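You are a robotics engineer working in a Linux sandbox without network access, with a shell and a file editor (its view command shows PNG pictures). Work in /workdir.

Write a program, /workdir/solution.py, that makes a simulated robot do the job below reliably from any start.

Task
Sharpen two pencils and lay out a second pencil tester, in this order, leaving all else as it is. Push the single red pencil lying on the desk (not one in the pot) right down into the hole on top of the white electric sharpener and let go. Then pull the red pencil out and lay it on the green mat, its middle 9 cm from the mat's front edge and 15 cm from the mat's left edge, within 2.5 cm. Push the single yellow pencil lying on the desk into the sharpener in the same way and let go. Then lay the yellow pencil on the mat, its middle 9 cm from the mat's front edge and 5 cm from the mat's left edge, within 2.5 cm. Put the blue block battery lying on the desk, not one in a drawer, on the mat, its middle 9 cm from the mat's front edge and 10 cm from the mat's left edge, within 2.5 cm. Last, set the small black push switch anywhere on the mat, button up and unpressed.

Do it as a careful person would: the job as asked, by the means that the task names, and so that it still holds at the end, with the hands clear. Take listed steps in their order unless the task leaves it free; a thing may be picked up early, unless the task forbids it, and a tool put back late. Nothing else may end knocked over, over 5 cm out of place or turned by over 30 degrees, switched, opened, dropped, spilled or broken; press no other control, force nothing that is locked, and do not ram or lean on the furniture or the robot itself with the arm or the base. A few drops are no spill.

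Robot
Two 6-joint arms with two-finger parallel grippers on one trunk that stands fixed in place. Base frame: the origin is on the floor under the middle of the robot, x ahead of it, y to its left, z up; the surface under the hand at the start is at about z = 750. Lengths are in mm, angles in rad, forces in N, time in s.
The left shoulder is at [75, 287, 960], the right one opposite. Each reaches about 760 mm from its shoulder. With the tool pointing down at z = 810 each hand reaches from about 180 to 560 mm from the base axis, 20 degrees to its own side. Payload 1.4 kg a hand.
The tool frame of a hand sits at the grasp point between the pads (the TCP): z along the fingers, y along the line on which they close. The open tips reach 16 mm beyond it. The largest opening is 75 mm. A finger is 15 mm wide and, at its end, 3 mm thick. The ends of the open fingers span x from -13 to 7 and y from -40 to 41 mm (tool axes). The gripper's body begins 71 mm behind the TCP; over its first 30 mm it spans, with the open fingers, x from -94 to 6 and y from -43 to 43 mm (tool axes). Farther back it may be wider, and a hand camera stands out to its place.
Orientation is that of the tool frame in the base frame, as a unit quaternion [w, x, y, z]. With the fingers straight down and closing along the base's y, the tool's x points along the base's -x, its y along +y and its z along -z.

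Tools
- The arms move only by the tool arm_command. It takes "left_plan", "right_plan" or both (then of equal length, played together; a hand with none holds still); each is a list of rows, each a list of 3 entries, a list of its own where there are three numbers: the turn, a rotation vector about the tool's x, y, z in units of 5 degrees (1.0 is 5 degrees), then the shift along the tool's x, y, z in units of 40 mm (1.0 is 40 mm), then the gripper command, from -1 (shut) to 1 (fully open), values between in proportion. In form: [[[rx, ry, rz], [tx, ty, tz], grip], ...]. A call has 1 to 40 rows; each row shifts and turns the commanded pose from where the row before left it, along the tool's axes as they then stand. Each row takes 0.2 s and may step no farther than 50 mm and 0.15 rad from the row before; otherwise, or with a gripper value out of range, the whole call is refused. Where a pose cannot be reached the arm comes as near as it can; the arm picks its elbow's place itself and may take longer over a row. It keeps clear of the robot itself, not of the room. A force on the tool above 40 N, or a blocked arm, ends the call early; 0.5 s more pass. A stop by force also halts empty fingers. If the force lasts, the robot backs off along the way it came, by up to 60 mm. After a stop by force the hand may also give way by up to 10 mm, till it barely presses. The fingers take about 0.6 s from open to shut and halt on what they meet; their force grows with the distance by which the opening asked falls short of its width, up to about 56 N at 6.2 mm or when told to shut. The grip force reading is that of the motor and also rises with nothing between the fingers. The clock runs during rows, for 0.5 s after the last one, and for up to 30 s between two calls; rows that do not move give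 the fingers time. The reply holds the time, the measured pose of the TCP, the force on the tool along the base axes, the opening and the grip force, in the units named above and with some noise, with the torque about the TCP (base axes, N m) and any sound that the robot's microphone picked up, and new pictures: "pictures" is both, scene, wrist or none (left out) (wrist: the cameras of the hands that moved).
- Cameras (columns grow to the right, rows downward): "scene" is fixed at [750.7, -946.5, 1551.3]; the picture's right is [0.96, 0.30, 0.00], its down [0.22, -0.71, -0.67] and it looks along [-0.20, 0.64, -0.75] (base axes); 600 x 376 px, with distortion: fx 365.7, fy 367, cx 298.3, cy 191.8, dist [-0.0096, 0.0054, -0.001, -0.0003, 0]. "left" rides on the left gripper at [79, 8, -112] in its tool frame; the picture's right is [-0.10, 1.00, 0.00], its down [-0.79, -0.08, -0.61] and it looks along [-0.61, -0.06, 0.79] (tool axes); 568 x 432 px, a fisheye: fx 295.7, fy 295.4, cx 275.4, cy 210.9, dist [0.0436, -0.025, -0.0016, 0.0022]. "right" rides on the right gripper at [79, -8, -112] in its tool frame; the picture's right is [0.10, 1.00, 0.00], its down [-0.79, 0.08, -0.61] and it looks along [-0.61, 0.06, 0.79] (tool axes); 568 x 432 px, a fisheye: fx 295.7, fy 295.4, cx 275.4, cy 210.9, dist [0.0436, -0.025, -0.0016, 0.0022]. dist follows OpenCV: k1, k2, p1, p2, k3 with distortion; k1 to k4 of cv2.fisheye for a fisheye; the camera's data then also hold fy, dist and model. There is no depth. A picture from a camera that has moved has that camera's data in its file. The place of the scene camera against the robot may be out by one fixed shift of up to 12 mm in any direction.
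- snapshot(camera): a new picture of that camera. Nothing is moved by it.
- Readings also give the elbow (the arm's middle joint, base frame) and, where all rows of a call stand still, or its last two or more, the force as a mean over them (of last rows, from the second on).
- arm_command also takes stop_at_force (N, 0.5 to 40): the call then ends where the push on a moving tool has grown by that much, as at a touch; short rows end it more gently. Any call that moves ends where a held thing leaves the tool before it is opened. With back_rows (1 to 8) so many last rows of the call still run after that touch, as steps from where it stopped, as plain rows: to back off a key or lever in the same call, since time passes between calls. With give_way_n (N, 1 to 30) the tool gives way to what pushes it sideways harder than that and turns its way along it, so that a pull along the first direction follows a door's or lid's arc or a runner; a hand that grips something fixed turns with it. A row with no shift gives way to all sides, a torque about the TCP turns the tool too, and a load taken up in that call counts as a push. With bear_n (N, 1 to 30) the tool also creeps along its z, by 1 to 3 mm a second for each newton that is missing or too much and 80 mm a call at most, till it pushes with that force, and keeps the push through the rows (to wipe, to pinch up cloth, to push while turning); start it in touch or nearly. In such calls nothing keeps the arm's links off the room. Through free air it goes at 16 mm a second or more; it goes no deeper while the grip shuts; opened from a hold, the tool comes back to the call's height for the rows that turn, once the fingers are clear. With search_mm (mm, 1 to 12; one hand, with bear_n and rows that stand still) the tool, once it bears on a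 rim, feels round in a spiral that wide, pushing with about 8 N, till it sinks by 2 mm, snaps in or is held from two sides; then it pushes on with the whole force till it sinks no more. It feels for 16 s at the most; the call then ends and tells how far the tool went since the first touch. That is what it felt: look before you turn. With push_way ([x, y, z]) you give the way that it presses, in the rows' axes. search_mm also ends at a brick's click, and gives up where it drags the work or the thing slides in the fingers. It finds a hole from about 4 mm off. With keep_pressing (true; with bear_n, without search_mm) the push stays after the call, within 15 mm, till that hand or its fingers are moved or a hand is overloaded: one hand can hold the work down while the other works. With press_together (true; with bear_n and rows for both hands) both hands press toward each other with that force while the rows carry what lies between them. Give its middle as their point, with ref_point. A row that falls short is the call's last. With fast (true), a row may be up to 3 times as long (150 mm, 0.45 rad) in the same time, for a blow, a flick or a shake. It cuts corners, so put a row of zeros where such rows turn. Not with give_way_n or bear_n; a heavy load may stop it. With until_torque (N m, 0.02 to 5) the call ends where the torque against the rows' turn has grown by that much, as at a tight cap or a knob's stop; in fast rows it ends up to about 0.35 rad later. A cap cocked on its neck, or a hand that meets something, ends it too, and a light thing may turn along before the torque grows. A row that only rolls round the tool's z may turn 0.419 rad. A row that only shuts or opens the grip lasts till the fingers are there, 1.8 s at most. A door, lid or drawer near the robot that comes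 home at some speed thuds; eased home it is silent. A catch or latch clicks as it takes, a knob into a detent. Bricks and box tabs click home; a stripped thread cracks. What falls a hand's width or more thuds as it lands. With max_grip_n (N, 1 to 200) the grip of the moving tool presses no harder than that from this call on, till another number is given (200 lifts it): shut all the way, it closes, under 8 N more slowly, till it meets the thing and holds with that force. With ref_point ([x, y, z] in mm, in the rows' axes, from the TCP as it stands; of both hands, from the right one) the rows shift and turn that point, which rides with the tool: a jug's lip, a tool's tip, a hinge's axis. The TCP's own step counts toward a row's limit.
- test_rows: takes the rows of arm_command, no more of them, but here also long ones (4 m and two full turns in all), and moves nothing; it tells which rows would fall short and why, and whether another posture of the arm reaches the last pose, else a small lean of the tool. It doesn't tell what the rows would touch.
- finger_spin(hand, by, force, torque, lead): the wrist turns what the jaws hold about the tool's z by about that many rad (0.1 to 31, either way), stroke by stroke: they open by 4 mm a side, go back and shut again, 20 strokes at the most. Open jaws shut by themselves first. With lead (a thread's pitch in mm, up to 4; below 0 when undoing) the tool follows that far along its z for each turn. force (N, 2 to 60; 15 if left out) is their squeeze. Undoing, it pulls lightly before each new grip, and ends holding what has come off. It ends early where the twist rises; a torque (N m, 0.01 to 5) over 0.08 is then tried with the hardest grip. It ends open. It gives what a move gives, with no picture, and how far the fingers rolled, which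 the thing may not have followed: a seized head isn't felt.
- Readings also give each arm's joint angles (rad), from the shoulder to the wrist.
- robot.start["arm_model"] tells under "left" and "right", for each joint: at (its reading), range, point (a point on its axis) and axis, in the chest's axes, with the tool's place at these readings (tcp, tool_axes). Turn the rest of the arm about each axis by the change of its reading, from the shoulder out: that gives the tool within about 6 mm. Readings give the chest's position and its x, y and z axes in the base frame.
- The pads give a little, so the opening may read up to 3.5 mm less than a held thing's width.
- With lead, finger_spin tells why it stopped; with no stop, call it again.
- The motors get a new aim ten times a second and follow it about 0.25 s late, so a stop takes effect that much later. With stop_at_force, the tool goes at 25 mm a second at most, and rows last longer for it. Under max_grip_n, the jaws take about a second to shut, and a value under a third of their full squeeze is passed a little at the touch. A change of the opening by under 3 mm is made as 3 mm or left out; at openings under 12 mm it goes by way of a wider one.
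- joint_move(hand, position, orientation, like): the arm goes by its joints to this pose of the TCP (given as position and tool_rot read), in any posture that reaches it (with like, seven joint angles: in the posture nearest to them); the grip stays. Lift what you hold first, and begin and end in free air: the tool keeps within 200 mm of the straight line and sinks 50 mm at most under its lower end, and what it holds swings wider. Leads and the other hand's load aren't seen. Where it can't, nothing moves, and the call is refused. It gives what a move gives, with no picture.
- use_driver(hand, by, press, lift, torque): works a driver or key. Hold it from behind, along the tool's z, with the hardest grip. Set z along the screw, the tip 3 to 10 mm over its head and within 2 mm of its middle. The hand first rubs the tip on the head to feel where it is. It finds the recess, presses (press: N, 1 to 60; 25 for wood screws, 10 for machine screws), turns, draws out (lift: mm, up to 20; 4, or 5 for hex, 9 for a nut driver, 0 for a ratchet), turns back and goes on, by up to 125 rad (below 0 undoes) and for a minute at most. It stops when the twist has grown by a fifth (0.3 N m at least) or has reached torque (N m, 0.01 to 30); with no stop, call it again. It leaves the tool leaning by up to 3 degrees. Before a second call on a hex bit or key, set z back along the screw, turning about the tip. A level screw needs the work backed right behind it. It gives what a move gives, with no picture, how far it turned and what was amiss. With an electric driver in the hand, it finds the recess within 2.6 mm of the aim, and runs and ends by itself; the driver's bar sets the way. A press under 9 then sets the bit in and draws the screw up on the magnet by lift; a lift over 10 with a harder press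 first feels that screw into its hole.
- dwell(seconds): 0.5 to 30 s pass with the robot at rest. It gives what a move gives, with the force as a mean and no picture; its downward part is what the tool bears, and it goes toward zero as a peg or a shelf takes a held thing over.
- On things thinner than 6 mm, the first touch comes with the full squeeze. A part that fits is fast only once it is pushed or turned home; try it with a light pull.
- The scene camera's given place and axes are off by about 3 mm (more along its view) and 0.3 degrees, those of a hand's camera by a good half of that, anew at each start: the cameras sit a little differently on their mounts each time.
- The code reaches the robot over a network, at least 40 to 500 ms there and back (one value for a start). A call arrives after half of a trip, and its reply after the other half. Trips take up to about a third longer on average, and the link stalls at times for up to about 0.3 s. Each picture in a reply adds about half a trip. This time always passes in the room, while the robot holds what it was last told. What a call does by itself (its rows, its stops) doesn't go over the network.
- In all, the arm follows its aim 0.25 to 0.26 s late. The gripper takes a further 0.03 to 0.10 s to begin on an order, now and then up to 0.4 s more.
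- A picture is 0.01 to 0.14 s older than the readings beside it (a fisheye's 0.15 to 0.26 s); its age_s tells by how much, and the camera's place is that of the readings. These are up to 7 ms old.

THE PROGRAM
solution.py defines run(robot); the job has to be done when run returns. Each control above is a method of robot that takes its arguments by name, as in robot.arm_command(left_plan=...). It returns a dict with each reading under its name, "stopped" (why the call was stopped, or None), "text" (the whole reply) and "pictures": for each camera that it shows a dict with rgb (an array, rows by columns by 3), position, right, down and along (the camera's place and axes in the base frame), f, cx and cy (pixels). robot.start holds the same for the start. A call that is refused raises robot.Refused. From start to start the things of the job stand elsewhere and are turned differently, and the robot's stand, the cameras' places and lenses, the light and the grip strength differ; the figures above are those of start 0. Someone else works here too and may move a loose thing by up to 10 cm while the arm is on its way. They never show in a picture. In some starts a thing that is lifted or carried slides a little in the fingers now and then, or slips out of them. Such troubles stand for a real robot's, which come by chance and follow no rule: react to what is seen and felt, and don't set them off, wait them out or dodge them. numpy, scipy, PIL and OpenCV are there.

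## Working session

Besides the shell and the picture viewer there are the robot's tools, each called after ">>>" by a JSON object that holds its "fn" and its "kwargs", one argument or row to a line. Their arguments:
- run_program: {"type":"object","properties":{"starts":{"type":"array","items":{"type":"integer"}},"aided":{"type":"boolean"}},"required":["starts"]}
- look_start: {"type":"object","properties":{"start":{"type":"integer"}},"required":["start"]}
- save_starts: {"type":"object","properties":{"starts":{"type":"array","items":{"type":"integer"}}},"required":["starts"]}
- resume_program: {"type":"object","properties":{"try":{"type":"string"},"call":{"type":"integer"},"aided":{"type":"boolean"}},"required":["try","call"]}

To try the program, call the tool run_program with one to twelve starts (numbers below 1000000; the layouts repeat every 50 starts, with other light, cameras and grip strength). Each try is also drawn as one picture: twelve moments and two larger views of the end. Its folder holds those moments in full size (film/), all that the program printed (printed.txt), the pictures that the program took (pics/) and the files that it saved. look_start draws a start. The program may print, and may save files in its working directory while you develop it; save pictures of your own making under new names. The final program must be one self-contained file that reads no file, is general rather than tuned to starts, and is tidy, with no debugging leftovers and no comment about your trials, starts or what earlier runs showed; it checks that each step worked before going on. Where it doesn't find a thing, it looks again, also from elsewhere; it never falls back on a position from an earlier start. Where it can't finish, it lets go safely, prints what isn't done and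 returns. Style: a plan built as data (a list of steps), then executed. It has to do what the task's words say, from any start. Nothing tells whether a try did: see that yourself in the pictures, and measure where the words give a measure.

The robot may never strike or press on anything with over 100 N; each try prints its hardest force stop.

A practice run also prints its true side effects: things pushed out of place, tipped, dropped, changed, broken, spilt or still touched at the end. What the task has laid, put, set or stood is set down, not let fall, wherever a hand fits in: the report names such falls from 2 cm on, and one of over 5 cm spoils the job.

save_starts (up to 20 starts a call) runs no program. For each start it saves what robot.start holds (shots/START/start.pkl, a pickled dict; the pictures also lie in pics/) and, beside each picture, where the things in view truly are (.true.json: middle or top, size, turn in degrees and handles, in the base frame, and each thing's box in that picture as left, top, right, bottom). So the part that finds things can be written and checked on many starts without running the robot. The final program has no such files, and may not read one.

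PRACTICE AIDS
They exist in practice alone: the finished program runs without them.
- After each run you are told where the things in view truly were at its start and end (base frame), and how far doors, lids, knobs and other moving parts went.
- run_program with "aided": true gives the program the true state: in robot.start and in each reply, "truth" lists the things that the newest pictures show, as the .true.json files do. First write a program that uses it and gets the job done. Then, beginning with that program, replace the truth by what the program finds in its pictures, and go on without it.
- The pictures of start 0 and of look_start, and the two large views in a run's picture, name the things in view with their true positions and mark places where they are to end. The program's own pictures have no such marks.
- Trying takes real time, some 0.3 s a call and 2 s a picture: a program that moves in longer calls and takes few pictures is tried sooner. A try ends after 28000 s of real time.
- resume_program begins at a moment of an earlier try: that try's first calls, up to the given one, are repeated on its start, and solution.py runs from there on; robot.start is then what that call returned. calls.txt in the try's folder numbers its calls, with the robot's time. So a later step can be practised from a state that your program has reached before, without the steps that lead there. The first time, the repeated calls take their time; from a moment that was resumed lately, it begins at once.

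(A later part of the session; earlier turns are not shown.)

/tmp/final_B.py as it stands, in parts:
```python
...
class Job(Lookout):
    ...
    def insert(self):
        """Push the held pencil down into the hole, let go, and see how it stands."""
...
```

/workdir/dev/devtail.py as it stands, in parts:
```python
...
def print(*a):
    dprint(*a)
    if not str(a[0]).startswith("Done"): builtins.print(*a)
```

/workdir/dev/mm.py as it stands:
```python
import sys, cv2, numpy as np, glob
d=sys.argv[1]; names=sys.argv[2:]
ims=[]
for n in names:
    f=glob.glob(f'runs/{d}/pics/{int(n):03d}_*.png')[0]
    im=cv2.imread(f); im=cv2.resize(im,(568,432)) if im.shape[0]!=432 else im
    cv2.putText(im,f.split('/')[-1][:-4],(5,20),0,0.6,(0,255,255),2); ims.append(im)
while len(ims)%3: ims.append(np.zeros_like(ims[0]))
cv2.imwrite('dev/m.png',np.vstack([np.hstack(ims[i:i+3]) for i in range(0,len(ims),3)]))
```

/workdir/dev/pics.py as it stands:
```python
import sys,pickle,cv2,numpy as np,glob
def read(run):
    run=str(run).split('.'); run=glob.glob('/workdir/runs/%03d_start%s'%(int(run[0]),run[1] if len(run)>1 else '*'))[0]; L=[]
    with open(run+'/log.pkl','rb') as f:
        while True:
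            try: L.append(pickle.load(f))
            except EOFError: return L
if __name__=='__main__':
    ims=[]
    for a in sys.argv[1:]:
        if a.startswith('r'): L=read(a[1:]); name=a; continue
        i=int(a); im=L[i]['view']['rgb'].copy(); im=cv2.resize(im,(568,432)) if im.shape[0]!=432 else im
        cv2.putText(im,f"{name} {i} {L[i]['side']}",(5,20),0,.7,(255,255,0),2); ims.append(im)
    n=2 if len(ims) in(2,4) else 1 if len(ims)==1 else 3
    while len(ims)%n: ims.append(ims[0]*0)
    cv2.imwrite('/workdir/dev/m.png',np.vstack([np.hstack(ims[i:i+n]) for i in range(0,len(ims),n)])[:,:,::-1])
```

View /workdir/dev/m.png

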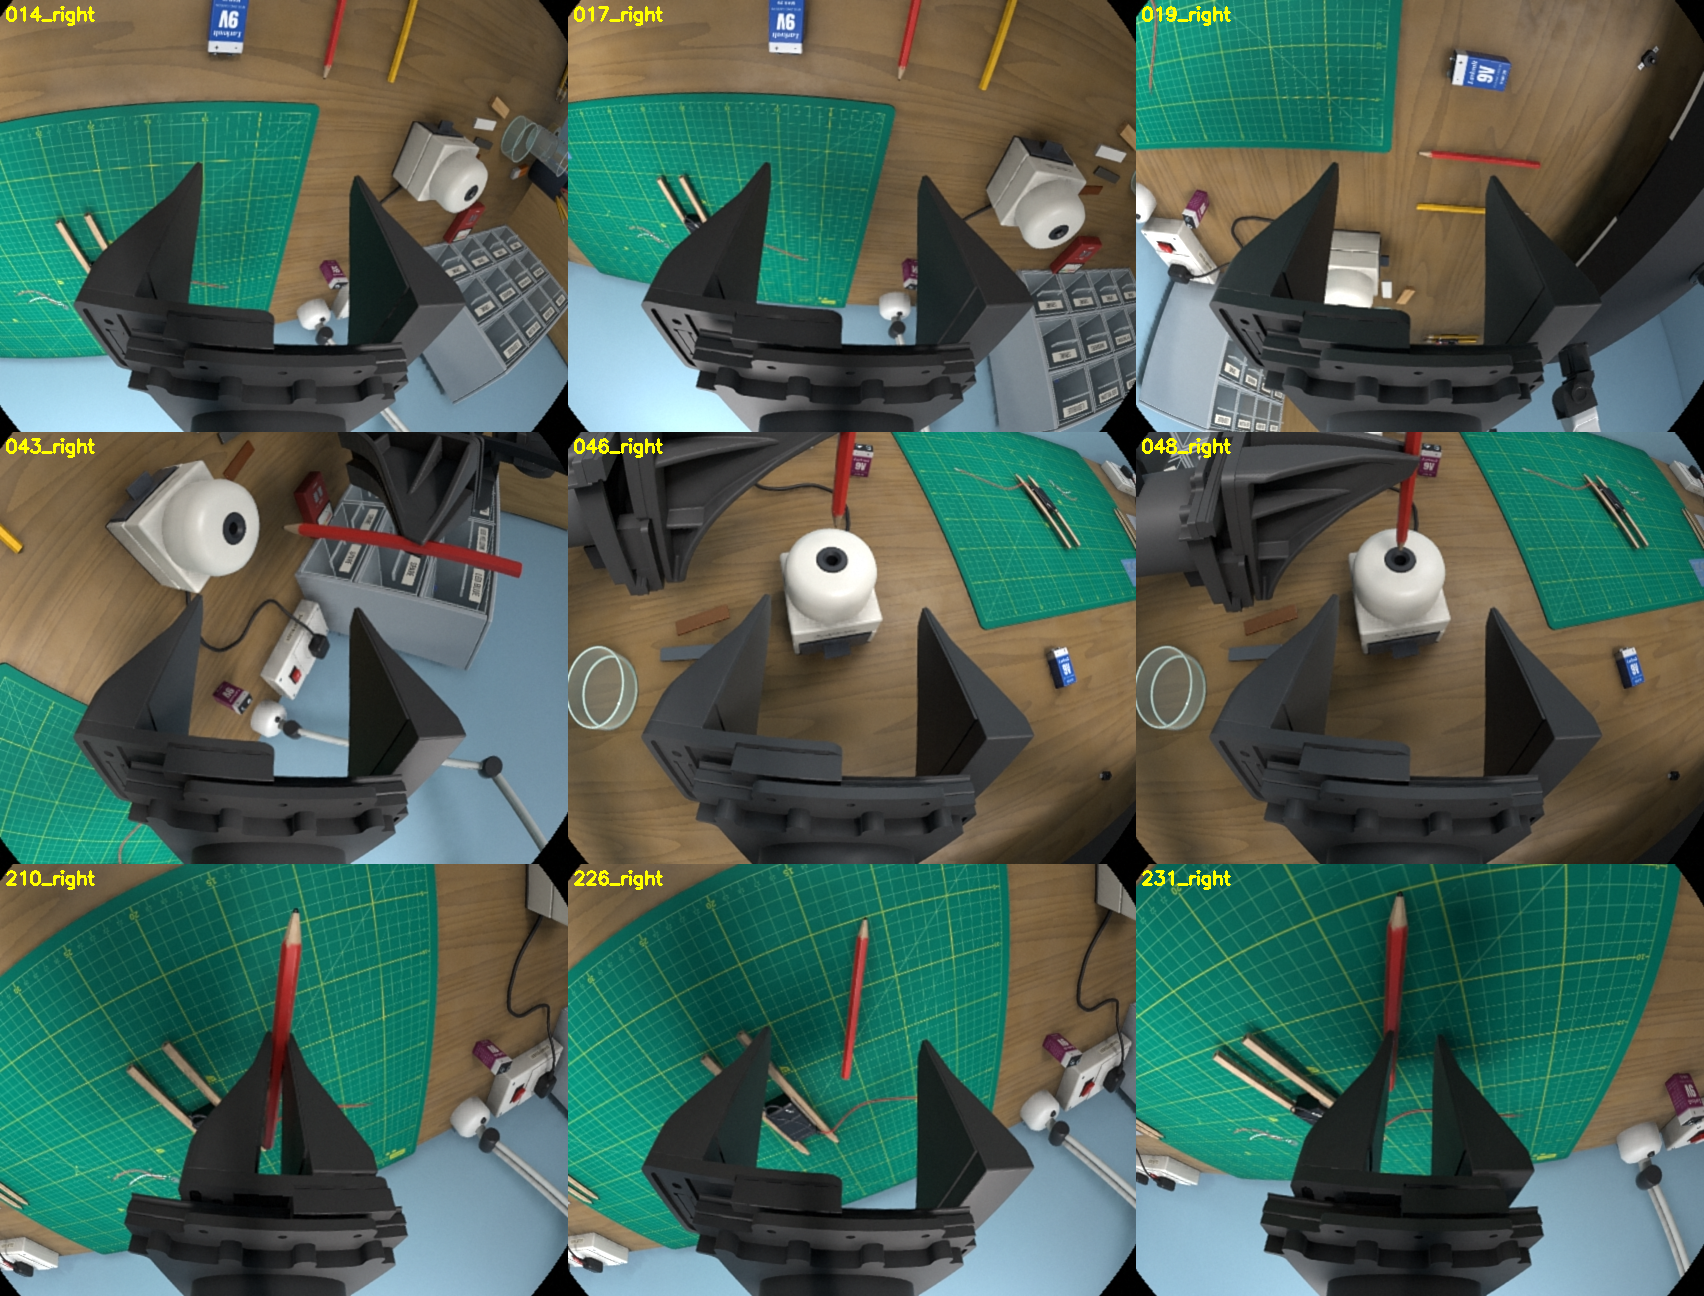

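>>> {"fn": "run_program", "kwargs": {
  "starts": [5440,5204,5605,5709,5016],
  "aided": true
}}

```text
start 5440: the program ran to its end; ended at 2165 s after 925 calls; force stops 0; side effects: none; picture: runs/035_start5440/film.png
truly, at the start (base frame, mm): blunt pencil middle [349.0, -54.0, 753.0], turned 0.0 degrees; sharpener hole top [490.0, 120.0, 810.0], turned -90.0 degrees; craft mat middle [666.0, -350.0, 751.0], turned -90.0 degrees; blunt pencil middle [332.0, 24.0, 753.0], turned 180.0 degrees; block battery middle [374.0, -150.0, 759.0], turned -90.0 degrees; push switch middle [206.0, -204.0, 753.0], turned -114.0 degrees; electric pencil sharpener middle [490.0, 120.0, 798.0], turned -90.0 degrees; shavings drawer middle [475.0, 120.0, 764.0], slid to 0.0 (shut 0.0, open 48.0); beech block middle [403.0, 261.0, 754.0], turned -103.0 degrees; acrylic bar middle [437.0, 244.0, 752.0], turned -88.0 degrees; steel bar middle [471.0, 268.0, 752.0], turned -96.0 degrees; glued pencil middle [627.0, -268.0, 762.0], turned 9.0 degrees; copper strip middle [505.0, 250.0, 751.0], turned -81.0 degrees; glued pencil middle [631.0, -302.0, 762.0], turned 9.0 degrees; taped battery middle [644.0, -282.0, 762.0], turned -81.0 degrees; release card middle [501.0, -530.0, 753.0], turned -87.0 degrees
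truly, at the end (base frame, mm): blunt pencil middle [536.0, -195.0, 756.0], turned 0.0 degrees; sharpener hole top [489.0, 120.0, 810.0], turned -90.0 degrees; craft mat middle [666.0, -350.0, 751.0], turned -90.0 degrees; blunt pencil middle [535.0, -105.0, 756.0], turned 0.0 degrees; block battery middle [534.0, -147.0, 762.0], turned -90.0 degrees; finished pencil tester middle [272.0, 500.0, 762.0], turned -90.0 degrees; beech block middle [403.0, 261.0, 754.0], turned -103.0 degrees; glass test dish middle [445.0, 370.0, 765.0], turned -90.0 degrees; water beaker middle [440.0, 475.0, 796.0], turned -90.0 degrees; acrylic bar middle [437.0, 244.0, 752.0], turned -88.0 degrees; steel bar middle [471.0, 268.0, 752.0], turned -96.0 degrees; copper strip middle [505.0, 250.0, 751.0], turned -81.0 degrees; roll of clear tape middle [420.0, 565.0, 759.0], turned -90.0 degrees; electric pencil sharpener middle [489.0, 120.0, 798.0], turned -90.0 degrees; pencil middle [511.0, 577.0, 828.0], turned -76.0 degrees; shavings drawer middle [474.0, 120.0, 764.0], slid to 0.0 (shut 0.0, open 48.0)
truly, parts that move: shavings drawer slides from 0 (shut) to 48 (open) mm: 0 at the start, 0 to 0 on the way, 0 at the end; push switch button slides from 0 (shut) to 2 (open) mm: -0 at the start, -0 to -0 on the way, -0 at the end; tester button slides from 0 (shut) to 2 (open) mm: -0 at the start, -0 to -0 on the way, -0 at the end; top right parts cabinet drawer slides from 0 (shut) to 125 (open) mm: 0 at the start, 0 to 0 on the way, 0 at the end; sharpener power switch turns from -10 (shut) to 10 (open) degrees: 10 at the start, 10 to 10 on the way, 10 at the end; lamp button slides from 0 (shut) to 3 (open) mm: -0 at the start, -0 to -0 on the way, -0 at the end
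Trouble: the red pencil does not show in the sharpener
Trouble: the red pencil cannot be drawn out from this side
Trouble: the yellow pencil cannot be drawn out from this side
Trouble: the push switch is too far under the robot's beam
Trouble: the push switch is too far under the robot's beam
Trouble: the push switch is nowhere to be seen
Trouble: the push switch is nowhere to be seen
Trouble: the push switch is nowhere to be seen
Trouble: the push switch is nowhere to be seen
Trouble: the push switch is nowhere to be seen
Trouble: the push switch is nowhere to be seen
Trouble: the push switch is nowhere to be seen
Trouble: the push switch is nowhere to be seen
Trouble: the push switch is nowhere to be seen
Trouble: the push switch is nowhere to be seen
Trouble: the push switch is nowhere to be seen
Trouble: the push switch is nowhere to be seen
Trouble: the push switch is nowhere to be seen
Not done: set the push switch on the mat; check the layout

start 5204: the program ran to its end; ended at 316 s after 172 calls; force stops 0; side effects: none; picture: runs/035_start5204/film.png
truly, at the start (base frame, mm): blunt pencil middle [398.0, -110.0, 753.0], turned 0.0 degrees; sharpener hole top [540.0, 120.0, 810.0], turned -90.0 degrees; craft mat middle [716.0, -350.0, 751.0], turned -90.0 degrees; blunt pencil middle [391.0, -79.0, 753.0], turned -180.0 degrees; block battery middle [424.0, -150.0, 759.0], turned -90.0 degrees; push switch middle [286.0, -215.0, 753.0], turned -44.0 degrees; electric pencil sharpener middle [540.0, 120.0, 798.0], turned -90.0 degrees; shavings drawer middle [525.0, 120.0, 764.0], slid to 0.0 (shut 0.0, open 48.0); beech block middle [453.0, 261.0, 754.0], turned -103.0 degrees; acrylic bar middle [487.0, 244.0, 752.0],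 turned -88.0 degrees; steel bar middle [521.0, 268.0, 752.0], turned -96.0 degrees; glued pencil middle [677.0, -267.0, 762.0], turned 9.0 degrees; glued pencil middle [681.0, -302.0, 762.0], turned 9.0 degrees; release card middle [551.0, -530.0, 753.0], turned -87.0 degrees; copper strip middle [555.0, 250.0, 751.0], turned -81.0 degrees; taped battery middle [694.0, -282.0, 762.0], turned -81.0 degrees
truly, at the end (base frame, mm): blunt pencil middle [585.0, -197.0, 756.0], turned 158.0 degrees; sharpener hole top [540.0, 120.0, 810.0], turned -90.0 degrees; craft mat middle [716.0, -350.0, 751.0], turned -90.0 degrees; blunt pencil middle [580.0, -106.0, 756.0], turned 0.0 degrees; block battery middle [584.0, -146.0, 762.0], turned -90.0 degrees; push switch middle [530.0, -228.0, 756.0], turned 0.0 degrees; finished pencil tester middle [322.0, 500.0, 762.0], turned -90.0 degrees; beech block middle [453.0, 261.0, 754.0], turned -103.0 degrees; water beaker middle [490.0, 475.0, 796.0], turned -90.0 degrees; glass test dish middle [495.0, 370.0, 765.0], turned -90.0 degrees; acrylic bar middle [487.0, 244.0, 752.0], turned -88.0 degrees; steel bar middle [521.0, 268.0, 752.0], turned -96.0 degrees; roll of clear tape middle [470.0, 565.0, 759.0], turned -90.0 degrees; copper strip middle [555.0, 250.0, 751.0], turned -81.0 degrees; electric pencil sharpener middle [540.0, 120.0, 798.0], turned -90.0 degrees; tape strip middle [549.0, -497.0, 754.0], its own corners [[530.0, -487.0, 754.0], [529.0, -506.0, 754.0], [568.0, -507.0, 758.0], [569.0, -488.0, 758.0]], 100% lying open
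truly, parts that move: shavings drawer slides from 0 (shut) to 48 (open) mm: 0 at the start, 0 to 0 on the way, 0 at the end; push switch button slides from 0 (shut) to 2 (open) mm: -0 at the start, -0 to -0 on the way, -0 at the end; sharpener power switch turns from -10 (shut) to 10 (open) degrees: 10 at the start, 10 to 10 on the way, 10 at the end; top right parts cabinet drawer slides from 0 (shut) to 125 (open) mm: 0 at the start, 0 to 0 on the way, 0 at the end; tester button slides from 0 (shut) to 2 (open) mm: -0 at the start, -0 to -0 on the way, -0 at the end; middle right parts cabinet drawer slides from 0 (shut) to 125 (open) mm: 0 at the start, 0 to 0 on the way, 0 at the end

start 5605: the program ran to its end; ended at 335 s after 185 calls; force stops 0; side effects: none; picture: runs/035_start5605/film.png
truly, at the start (base frame, mm): blunt pencil middle [318.0, -58.0, 753.0], turned 0.0 degrees; sharpener hole top [490.0, 170.0, 810.0], turned -90.0 degrees; craft mat middle [666.0, -300.0, 751.0], turned -90.0 degrees; blunt pencil middle [346.0, 4.0, 753.0], turned 180.0 degrees; block battery middle [374.0, -100.0, 759.0], turned -90.0 degrees; push switch middle [240.0, -236.0, 753.0], turned -1.0 degrees; electric pencil sharpener middle [490.0, 170.0, 798.0], turned -90.0 degrees; shavings drawer middle [475.0, 170.0, 764.0], slid to 0.0 (shut 0.0, open 48.0); beech block middle [403.0, 311.0, 754.0], turned -103.0 degrees; acrylic bar middle [437.0, 294.0, 752.0], turned -88.0 degrees; steel bar middle [471.0, 318.0, 752.0], turned -96.0 degrees; copper strip middle [505.0, 300.0, 751.0], turned -81.0 degrees; glued pencil middle [627.0, -218.0, 762.0], turned 9.0 degrees; glued pencil middle [631.0, -252.0, 762.0], turned 9.0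 degrees; taped battery middle [644.0, -232.0, 762.0], turned -81.0 degrees; glass test dish middle [445.0, 420.0, 765.0], turned -90.0 degrees
truly, at the end (base frame, mm): blunt pencil middle [530.0, -159.0, 756.0], turned -1.0 degrees; sharpener hole top [491.0, 170.0, 810.0], turned -91.0 degrees; craft mat middle [666.0, -300.0, 751.0], turned -90.0 degrees; blunt pencil middle [533.0, -56.0, 756.0], turned -2.0 degrees; block battery middle [536.0, -94.0, 762.0], turned -90.0 degrees; push switch middle [486.0, -198.0, 756.0], turned -45.0 degrees; beech block middle [403.0, 311.0, 754.0], turned -103.0 degrees; acrylic bar middle [437.0, 294.0, 752.0], turned -88.0 degrees; finished pencil tester middle [272.0, 550.0, 762.0], turned -90.0 degrees; glass test dish middle [445.0, 420.0, 765.0], turned -90.0 degrees; steel bar middle [471.0, 318.0, 752.0], turned -96.0 degrees; water beaker middle [440.0, 525.0, 796.0], turned -90.0 degrees; electric pencil sharpener middle [491.0, 170.0, 798.0], turned -91.0 degrees; copper strip middle [505.0, 300.0, 751.0], turned -81.0 degrees; tape strip middle [499.0, -447.0, 754.0], its own corners [[480.0, -437.0, 754.0], [479.0, -456.0, 754.0], [518.0, -457.0, 758.0], [518.0, -438.0, 758.0]], 100% lying open; shavings drawer middle [476.0, 170.0, 764.0], slid to 0.0 (shut 0.0, open 48.0)
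truly, parts that move: shavings drawer slides from 0 (shut) to 48 (open) mm: 0 at the start, 0 to 0 on the way, 0 at the end; push switch button slides from 0 (shut) to 2 (open) mm: -0 at the start, -0 to -0 on the way, -0 at the end; sharpener power switch turns from -10 (shut) to 10 (open) degrees: 10 at the start, 10 to 10 on the way, 10 at the end; top right parts cabinet drawer slides from 0 (shut) to 125 (open) mm: 0 at the start, 0 to 0 on the way, 0 at the end; tester button slides from 0 (shut) to 2 (open) mm: -0 at the start, -0 to -0 on the way, -0 at the end; middle right parts cabinet drawer slides from 0 (shut) to 125 (open) mm: 0 at the start, 0 to 0 on the way, 0 at the end

start 5709: the program ran to its end; ended at 516 s after 248 calls; force stops 0; side effects: none; picture: runs/035_start5709/film.png
truly, at the start (base frame, mm): blunt pencil middle [302.0, 218.0, 753.0], turned 45.0 degrees; sharpener hole top [262.0, 502.0, 810.0], turned -45.0 degrees; craft mat middle [718.0, 294.0, 751.0], turned -45.0 degrees; blunt pencil middle [251.0, 282.0, 753.0], turned -135.0 degrees; block battery middle [371.0, 229.0, 759.0], turned -45.0 degrees; push switch middle [223.0, 60.0, 753.0], turned -9.0 degrees; electric pencil sharpener middle [262.0, 502.0, 798.0], turned -45.0 degrees; shavings drawer middle [251.0, 491.0, 764.0], slid to 0.0 (shut 0.0, open 48.0); acrylic bar middle [136.0, 552.0, 752.0], turned -43.0 degrees; beech block middle [100.0, 540.0, 754.0], turned -58.0 degrees; steel bar middle [144.0, 593.0, 752.0], turned -51.0 degrees; copper strip middle [180.0, 605.0, 751.0], turned -36.0 degrees; sharpener cord middle [375.0, 626.0, 763.0]; block battery middle [470.0, 590.0, 774.0], turned -60.0 degrees; brass wool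 tin middle [774.0, -110.0, 766.0], turned -45.0 degrees; glass test dish middle [53.0, 647.0, 765.0], turned -45.0 degrees
truly, at the end (base frame, mm): blunt pencil middle [519.0, 304.0, 756.0], turned 45.0 degrees; sharpener hole top [262.0, 502.0, 810.0], turned -45.0 degrees; craft mat middle [718.0, 294.0, 751.0], turned -45.0 degrees; blunt pencil middle [448.0, 373.0, 756.0], turned 45.0 degrees; block battery middle [483.0, 342.0, 762.0], turned -45.0 degrees; push switch middle [518.0, 236.0, 756.0], turned 90.0 degrees; electric pencil sharpener middle [262.0, 502.0, 798.0], turned -45.0 degrees; shavings drawer middle [251.0, 492.0, 764.0], slid to 0.0 (shut 0.0, open 48.0); acrylic bar middle [136.0, 552.0, 752.0], turned -43.0 degrees; beech block middle [100.0, 540.0, 754.0], turned -58.0 degrees; steel bar middle [144.0, 593.0, 752.0], turned -51.0 degrees; copper strip middle [180.0, 605.0, 751.0], turned -36.0 degrees; push switch button middle [518.0, 236.0, 762.0], slid to -0.0 (shut 0.0, open 2.0); sharpener cord middle [375.0, 626.0, 763.0]; block battery middle [470.0, 590.0, 774.0], turned -60.0 degrees; glass test dish middle [53.0, 647.0, 765.0], turned -45.0 degrees
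truly, parts that move: shavings drawer slides from 0 (shut) to 48 (open) mm: 0 at the start, 0 to 0 on the way, 0 at the end; push switch button slides from 0 (shut) to 2 (open) mm: -0 at the start, -0 to -0 on the way, -0 at the end; sharpener power switch turns from -10 (shut) to 10 (open) degrees: 10 at the start, 10 to 10 on the way, 10 at the end; top right parts cabinet drawer slides from 0 (shut) to 125 (open) mm: 0 at the start, 0 to 0 on the way, 0 at the end; middle right parts cabinet drawer slides from 0 (shut) to 125 (open) mm: 0 at the start, 0 to 0 on the way, 0 at the end; bottom right parts cabinet drawer slides from 0 (shut) to 125 (open) mm: 0 at the start, 0 to 0 on the way, 0 at the end; lamp button slides from 0 (shut) to 3 (open) mm: -0 at the start, -0 to -0 on the way, -0 at the end
Trouble: the right hand gets no view of the sharpener
Trouble: the right hand gets no view of the sharpener
Trouble: the right hand gets no view of the sharpener
Trouble: the right hand gets no view of the sharpener
Trouble: the right hand gets no view of the sharpener
Trouble: the right hand gets no view of the sharpener
Trouble: the red pencil has to be taken anew
Trouble: the sharpener's hole is not where it was
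Trouble: the right hand gets no view of the sharpener
Trouble: the right hand gets no view of the sharpener
Trouble: the right hand gets no view of the sharpener
Trouble: the red pencil has to be taken anew

start 5016: the program ran to its end; ended at 368 s after 192 calls; force stops 0; side effects: none; picture: runs/035_start5016/film.png
truly, at the start (base frame, mm): blunt pencil middle [304.0, -9.0, 753.0], turned 0.0 degrees; sharpener hole top [490.0, 170.0, 810.0], turned -90.0 degrees; craft mat middle [666.0, -300.0, 751.0], turned -90.0 degrees; blunt pencil middle [347.0, 20.0, 753.0], turned 180.0 degrees; block battery middle [374.0, -100.0, 759.0], turned -90.0 degrees; push switch middle [195.0, -137.0, 753.0], turned -72.0 degrees; electric pencil sharpener middle [490.0, 170.0, 798.0], turned -90.0 degrees; shavings drawer middle [475.0, 170.0, 764.0], slid to 0.0 (shut 0.0, open 48.0); beech block middle [403.0, 311.0, 754.0], turned -103.0 degrees; acrylic bar middle [437.0, 294.0, 752.0], turned -88.0 degrees; steel bar middle [471.0, 318.0, 752.0], turned -96.0 degrees; glued pencil middle [627.0, -218.0, 762.0], turned 9.0 degrees; copper strip middle [505.0, 300.0, 751.0], turned -81.0 degrees; glued pencil middle [631.0, -252.0, 762.0], turned 9.0 degrees; taped battery middle [644.0, -232.0, 762.0], turned -81.0 degrees; release card middle [501.0, -480.0, 753.0], turned -87.0 degrees
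truly, at the end (base frame, mm): blunt pencil middle [528.0, -162.0, 756.0], turned -1.0 degrees; sharpener hole top [490.0, 170.0, 810.0], turned -90.0 degrees; craft mat middle [666.0, -300.0, 751.0], turned -90.0 degrees; blunt pencil middle [530.0, -55.0, 756.0], turned -1.0 degrees; block battery middle [535.0, -100.0, 762.0], turned -90.0 degrees; push switch middle [481.0, -201.0, 756.0], turned 0.0 degrees; beech block middle [403.0, 311.0, 754.0], turned -103.0 degrees; acrylic bar middle [437.0, 294.0, 752.0], turned -88.0 degrees; finished pencil tester middle [272.0, 550.0, 762.0], turned -90.0 degrees; glass test dish middle [445.0, 420.0, 765.0], turned -90.0 degrees; steel bar middle [471.0, 318.0, 752.0], turned -96.0 degrees; water beaker middle [440.0, 525.0, 796.0], turned -90.0 degrees; electric pencil sharpener middle [490.0, 170.0, 798.0], turned -90.0 degrees; copper strip middle [505.0, 300.0, 751.0], turned -81.0 degrees; tape strip middle [499.0, -447.0, 754.0], its own corners [[480.0, -437.0, 754.0], [479.0, -456.0, 754.0], [518.0, -457.0, 758.0], [518.0, -438.0, 758.0]], 100% lying open; shavings drawer middle [475.0, 170.0, 764.0], slid to 0.0 (shut 0.0, open 48.0)
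truly, parts that move: shavings drawer slides from 0 (shut) to 48 (open) mm: 0 at the start, 0 to 0 on the way, 0 at the end; tester button slides from 0 (shut) to 2 (open) mm: -0 at the start, -0 to -0 on the way, -0 at the end; push switch button slides from 0 (shut) to 2 (open) mm: -0 at the start, -0 to -0 on the way, -0 at the end; top right parts cabinet drawer slides from 0 (shut) to 125 (open) mm: 0 at the start, 0 to 0 on the way, 0 at the end; middle right parts cabinet drawer slides from 0 (shut) to 125 (open) mm: 0 at the start, 0 to 0 on the way, 0 at the end; sharpener power switch turns from -10 (shut) to 10 (open) degrees: 10 at the start, 10 to 10 on the way, 10 at the end; lamp button slides from 0 (shut) to 3 (open) mm: -0 at the start, -0 to -0 on the way, -0 at the end
```

```bash
cd /workdir; grep -n "Done\|Trouble\|grip " runs/035_start5440/dev.txt | head -40 | cut -c1-200; n=$(grep -n "Done: put the battery" runs/035_start5440/dev.txt | cut -d: -f1); sed -n "$n,+60p" runs/035_start5440/dev.txt | cut -c1-200
```

```text
26:Done: look over the desk
27:    grip red pencil left cost 1.59 z [ 0.28  0.   -0.96] x -1.0 along -11.0 [ 52.  47.  86.  38. 102.  52.]
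69:Done: push the red pencil into the sharpener
70:    grip red pencil right cost 2.36 z [ 0.41  0.   -0.91] x -0.9 along -11.0 [ 29.  65.  54.  35.  27. 110.]
76:Trouble: the red pencil does not show in the sharpener
89:    grip red pencil right cost 3.06 z [ 0.41  0.   -0.91] x -0.9 along -43.0 [ 29.  62.  52.  38.  27. 111.]
96:Trouble: the red pencil cannot be drawn out from this side
98:    grip red pencil right cost 3.21 z [ 0.41  0.   -0.91] x -0.9 along -11.0 [ 29.  65.  54.  33.  27. 111.]
112:Done: lay the red pencil on the mat
113:    grip yellow pencil right cost 0.9 z [ 0.14  0.   -0.99] x 1.0 along -5.0 [46. 55. 74. 50. 84. 45.]
155:Done: push the yellow pencil into the sharpener
156:    grip yellow pencil right cost 3.38 z [ 0.53  0.   -0.85] x -0.8 along -5.0 [ 29.  62.  56.  35.  32. 108.]
163:Trouble: the yellow pencil cannot be drawn out from this side
165:    grip yellow pencil left cost 3.41 z [ 0.53  0.   -0.85] x -0.8 along -37.0 [ 3. 40. 86. 49. 35. 96.]
179:Done: lay the yellow pencil on the mat
180:    grip block battery right cost 0.28 z [ 0.14  0.   -0.99] x -1.0 along 0.0 [ 27.  29. 119.  18.  94.  29.]
198:Done: put the battery on the mat
206:    grip push switch right cost 9.34 z [-0.28  0.   -0.96] x -1.0 along 0.0 [ 34.  24. 137.  29.  84.  -4.]
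220:Trouble: the push switch is too far under the robot's beam
225:Trouble: the push switch is too far under the robot's beam
283:Trouble: the push switch is nowhere to be seen
341:Trouble: the push switch is nowhere to be seen
399:Trouble: the push switch is nowhere to be seen
457:Trouble: the push switch is nowhere to be seen
515:Trouble: the push switch is nowhere to be seen
573:Trouble: the push switch is nowhere to be seen
631:Trouble: the push switch is nowhere to be seen
689:Trouble: the push switch is nowhere to be seen
747:Trouble: the push switch is nowhere to be seen
805:Trouble: the push switch is nowhere to be seen
863:Trouble: the push switch is nowhere to be seen
921:Trouble: the push switch is nowhere to be seen
979:Trouble: the push switch is nowhere to be seen
Done: put the battery on the mat
      look 39 right 357 [-1.2  2.1 -1. ] [-0.2 -0.3  0.3] [0.3 0.6 0.4]
      notice push switch 0.59 [-22.1  68.9   0. ] 59 
      look 40 right 361 [-0.2 -0.5  0.2] [0.2 0.2 0.1] [0.4 0.5 0.5]
      notice push switch 0.56 [ 40.6 -68.7   3. ] -9 
      look 41 right 364 [ 0.3 -0.   0.5] [0.  0.4 0.2] [1.1 1.3 1.5]
      notice push switch 0.97 [-234.3 -154.4    0. ] 66 
      look 42 right 369 [-1.   1.3  0. ] [ 0.  -0.1  0.1] [0.1 0.2 0.1]
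    grip push switch right cost 9.34 z [-0.28  0.   -0.96] x -1.0 along 0.0 [ 34.  24. 137.  29.  84.  -4.]
    pinch right 12.0 6 3.4 [ 27.  16. 145.  22.  85.  27.]
    pinch right 22.0 6 7.3 [ 24.  26. 137.  31.  81.  23.]
    pinch right 30.0 6 10.5 [ 22.  34. 130.  38.  79.  20.]
      slack 0.79 0.56 
      look 43 right 381 [-0.4 -1.3 -1.2] [-0.1 -0.1  0. ] [1.  1.3 1. ]
      press 3 [ 0.2  0.4 -3.1] [1.6, -2.2, 2.3]
      press 6 [ 0.6 -0.5 -3.5] [-1.0, 1.0, 5.3]
      pinch 0.0
      slid 0.0 [-5.4 -1.3 -2.7] [-1.9, -0.4, 0.3]
      look 44 right 396 [-0.3  0.6 -1.5] [-0.2 -0.   0.3] [0.8 1.7 1.2]
      notice push switch 0.61 [-155.3  -38.7    0. ] 59 
      look 45 right 399 [-0.3 -0.8 -0.6] [ 0.1 -0.2 -0.1] [0.6 0.9 1.4]
      notice push switch 0.75 [-293.1 -125.9    0. ] 61 
Trouble: the push switch is too far under the robot's beam
      where ['attempt:1569', 'lay:1548', 'pick_up:1233', 'draw_out:1255'] [[-9.0, -8.0, 105.0, 83.0, 90.0, -9.0], [23.0, 25.0, 113.0, 61.0, 74.0, -30.0]]
      look 46 right 411 [-0.5 -1.8 -0.3] [ 0.1 -0.   0.2] [0.9 1.1 1.8]
      notice push switch 0.73 [-293.1 -125.4    0. ] 61 
      look 47 right 416 [-0.6  1.9  0.4] [0.2 0.1 0.1] [0.1 0.2 0.2]
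Trouble: the push switch is too far under the robot's beam
      where ['attempt:1569', 'lay:1548', 'pick_up:1233', 'draw_out:1255'] [[-10.0, -8.0, 105.0, 83.0, 90.0, -9.0], [24.0, 29.0, 95.0, 40.0, 101.0, -49.0]]
      look 48 right 424 no fit
      notice push switch 0.68 [-292.9 -124.6    0. ] 61 
      look 49 right 426 [-0.6 -1.3 -0.5] [0.2 0.  0.4] [0.9 1.2 1.9]
      notice push switch 0.68 [-292.6 -125.1    0. ] 61 
      look 50 left 436 no fit
      notice push switch 0.59 [-176.9  -46.3    0. ] -51 
      look 51 left 440 [ 0.8 -1.9 -2.1] [-0.2 -0.3  0. ] [1.5 1.5 1.8]
      notice push switch 0.67 [-295.6 -128.3    0. ] 64 
      look 52 left 444 [-0.6 -0.4  0.5] [ 0.  -0.  -0.3] [1.5 1.8 1.9]
      notice push switch -0.25 [-253.9   90.     0. ] -30 
      notice push switch -0.23 [-297.9    3.     0. ] 15 
      notice push switch -0.25 [-287.9  107.     0. ] -89 
      notice push switch -0.25 [-277.9  -76.     0. ] -30 
      notice push switch 0.25 [-264.9  162.8    0. ] 10 
      look 53 left 448 no fit
      notice push switch -0.25 [-281.9   70.     0. ] -74 
      notice push switch -0.25 [-263.9    3.     0. ] -74 
      notice push switch -0.25 [-233.9  111.     0. ] 15 
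      notice push switch -0.25 [-279.9  -50.     0. ] -30 
      notice push switch -0.25 [-285.9  146.     0. ] 89 
      look 54 right 459 [-0.1 -0.7  1. ] [-0.1 -0.1 -0.1] [0.2 0.6 0.4]
      notice push switch 0.55 [-78.4  92.6   0. ] 34 
      look 55 right 463 [-0.5 -0.2 -0.1] [-0.   0.2 -0. ] [0.4 0.5 0.5]
      notice push switch 0.58 [ -21.2 -112.7    0. ] -21 
      look 56 right 467 [ 0.8  0.9 -1.4] [ 0.2 -0.1  0.1] [0.3 0.5 0.5]
      notice push switch 0.57 [ -18.9 -330.1    0. ] -23 
      look 57 right 470 [ 1.3  0.  -1.1] [ 0.  -0.2  0.1] [0.1 0.3 0.3]
      notice push switch 0.58 [ -93.4 -366.3    0. ] -67 
      look 58 left 478 no fit
      notice push switch 0.66 [ 28.5 305.    0. ] 89 
      look 59 left 480 [0.9 0.5 0.4] [-0.2  0.2  0.1] [1.9 1.4 1.4]
      notice push switch 0.68 [ 29.5 306.    0. ] 82 
```

```bash
cd /workdir && cat > dev/t40.py <<'EOF'
import sys; sys.path.insert(0,'/workdir/dev')
from pics import read
L=read(sys.argv[1]); last=None
for i,l in enumerate(L):
    for t in (l['truth'] or []):
        if t['name']=='push switch':
            c=t['centre']
            if c!=last: print(i,round(l['t']),c,t.get('yaw'),t.get('tilt'))
            last=c
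EOF
python3 dev/t40.py 35.5440; python3 dev/t40.py 35.5016; ls runs/034_start5016/pics | grep png | tr '\n' ' ' | tail -c 1500
```

```text
0 0 [206.0, -204.0, 753.0] -114.0 0
44 396 [148.0, -176.0, 753.0] -120.0 0
0 0 [195.0, -137.0, 753.0] -72.0 0
40 325 [269.0, -138.0, 753.0] -47.0 0
43 347 [483.0, -201.0, 834.0] 0.0 0
44 359 [481.0, -201.0, 756.0] 0.0 0
000_left.png 000_right.png 000_scene.png 004_right.png 006_right.png 009_right.png 012_right.png 016_left.png 020_left.png 022_left.png 026_left.png 028_left.png 041_left.png 044_right.png 046_right.png 051_right.png 064_left.png 065_right.png 070_left.png 079_left.png 090_left.png 095_right.png 097_right.png 109_right.png 111_left.png 113_left.png 122_left.png 134_right.png 135_left.png 140_left.png 152_left.png 162_left.png 167_right.png 169_right.png 180_right.png 190_right.png 193_right.png 195_right.png 197_right.png 199_right.png 203_right.png 214_right.png 216_right.png 218_right.png 221_right.png 223_right.png 225_right.png 228_left.png 230_left.png 233_left.png 235_left.png 237_left.png 240_right.png 242_right.png 245_right.png 247_right.png 249_right.png 251_right.png 254_left.png 256_left.png 260_right.png 262_right.png 265_left.png 267_left.png 271_right.png 273_right.png 275_right.png 277_right.png 281_left.png 283_left.png 285_left.png 287_left.png 290_right.png 293_right.png 295_right.png 297_right.png 299_right.png 302_right.png 304_right.png 306_right.png 308_right.png 310_right.png 313_right.png 315_right.png 317_right.png 319_right.png 321_right.png 324_right.png 326_right.png 328_right.png 330_right.png 332_right.png 335_right.png 337_right.png 339_right.png 341_right.png 343_right.png 345_right.png 
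```

```bash
cd /workdir && python3 dev/mm.py 034_start5016 199 203 214 216 218 221 240 242 245; cat > dev/t41.py <<'EOF'
import sys,glob,re,os,pickle,numpy as np
sys.path.insert(0,'/workdir/dev')
for run in sorted(glob.glob('/workdir/runs/*')):
    if not os.path.exists(run+'/dev.txt'): continue
    s=open(run+'/dev.txt').read()
    a=s.split('Done: put the battery')
    if len(a)<2: continue
    pts=[(float(m[0]),float(m[1]),float(m[2])) for m in re.findall(r'notice push switch (\S+) \[\s*(\S+)\s+(\S+)',s)]
    good=[p[1:] for p in pts if p[0]>0.8 and p[1]<0]
    if not good: continue
    seq=[good[0]]
    for p in good:
        if np.hypot(p[0]-seq[-1][0],p[1]-seq[-1][1])>15: seq.append(p)
    if len(seq)>1: print(run[-14:],[tuple(round(v) for v in p) for p in seq], round(np.hypot(seq[1][0]-seq[0][0],seq[1][1]-seq[0][1])))
    else: print(run[-14:],'-',end=' ')
EOF
python3 dev/t41.py | sed 's/[0-9_]*start[0-9]* - //g; s/uns\///g; s/ns\///g; s/s\///g' | cut -c1-160; cat dev/beam.py dev/beamtail.py | head -70
```

```text
012_start1 [(-224, -120), (-253, -189)] 75
016_start4 [(-205, -165), (-261, -182)] 58
018_start15 [(-84, -55), (-86, 42)] 97
019_start22 [(-182, -60), (-241, -35)] 64
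//////021_start1544 [(-84, -163), (-53, -83)] 86
/021_start1645 [(-200, -160), (-272, -217)] 92
/////025_start30 [(-156, -132), (-71, -143)] 86
025_start6 [(-103, -213), (-73, -267)] 61
//028_start4012 [(-93, -181), (-106, -94)] 88
029_start16 [(-247, -137), (-166, -136)] 81
/033_start16 [(-247, -137), (-187, -147)] 60
033_start28 [(-120, -173), (-184, -192), (-204, -196)] 67
//035_start5016 [(-247, -136), (-172, -138)] 75
////
import sys; sys.path.insert(0,'/workdir/dev')
from common import *
x0,x1,y,z0,z1=map(float,sys.argv[1:6])
ims=[]
for s in [0,6,17,27,34,39]:
    p=load(s)['pictures']['scene'];im=p['rgb'].copy()
    im=np.uint8(255*(im/255.)**0.6)
    for z in(z0,z1):
        P=np.array([[x0,-y,z],[x1,-y,z],[x1,y,z],[x0,y,z],[x0,-y,z]])
        cv2.polylines(im,[np.int32(project(p,np.vstack([np.linspace(P[i],P[i+1],9) for i in range(4)]))*16)],False,(255,0,255) if z==z1 else (0,255,255),1,cv2.LINE_AA,4)
    ims.append(im)
cv2.imwrite('/workdir/dev/m.png',np.vstack([np.hstack(ims[i:i+3]) for i in (0,3)])[:,:,::-1])


def setup(job):
    rng = np.random.default_rng(int(abs(sum(job.robot.start["left_wrist_force"]) * 1000 + job.robot.start["pictures"]["scene"]["rgb"].mean() * 1000)))
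    x, y, yaw = rng.uniform(152, 170), rng.choice([rng.uniform(-340, -240), rng.uniform(-330, -250)]), rng.uniform(0, np.pi)
    off = job.arms[1].errors[6]
    targets = [(abs(dy) / 30 + abs(k), pose(turn(UP * (yaw + f + 0.3 * k)), [228 + off, y + dy, 753])) for f in (0, np.pi) for dy in (0, 30, -30, 60) for k in (0, 1, -1)]
    job.pick_up(SWITCH, targets)
    job.put_down(targets)
    m = job.find(SWITCH)[:3, 3]
    arm, end = choose_pinch(job.room, np.array([x + off + 16, m[1], 753]), 10)
    begin = shifted(end, [m[0] + 32 - apply(end, FINGERTIP)[0], 0, 1.5])
    arm.set_opening(5)
    job.hand_to(arm, begin, backed(begin, LIFT))
    arm.glide(backed(begin, 10)); arm.settle(begin)
    arm.glide(raised(end, 2.5), step=5); arm.settle(raised(end, 2.5))
    arm.glide(shifted(end, [25, 0, 5])); arm.glide(backed(shifted(end, [25, 0, 5]), LIFT))
    job.room.places.pop(SWITCH); job.last_seen[SWITCH] = m + [0, rng.uniform(-60, 60), 0]
    job.look(arm)
    print("SETUP", round(x), [(t["centre"], t["yaw"], t["tilt"]) for t in job.readings.get("truth", []) if t["name"] == "push switch"])


PLAN = [PLAN[0], ("setup", setup), PLAN[6]]
_run = run
def run(robot):
    Job.attempt.__kwdefaults__["times"] = 3
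    _run(robot)
```

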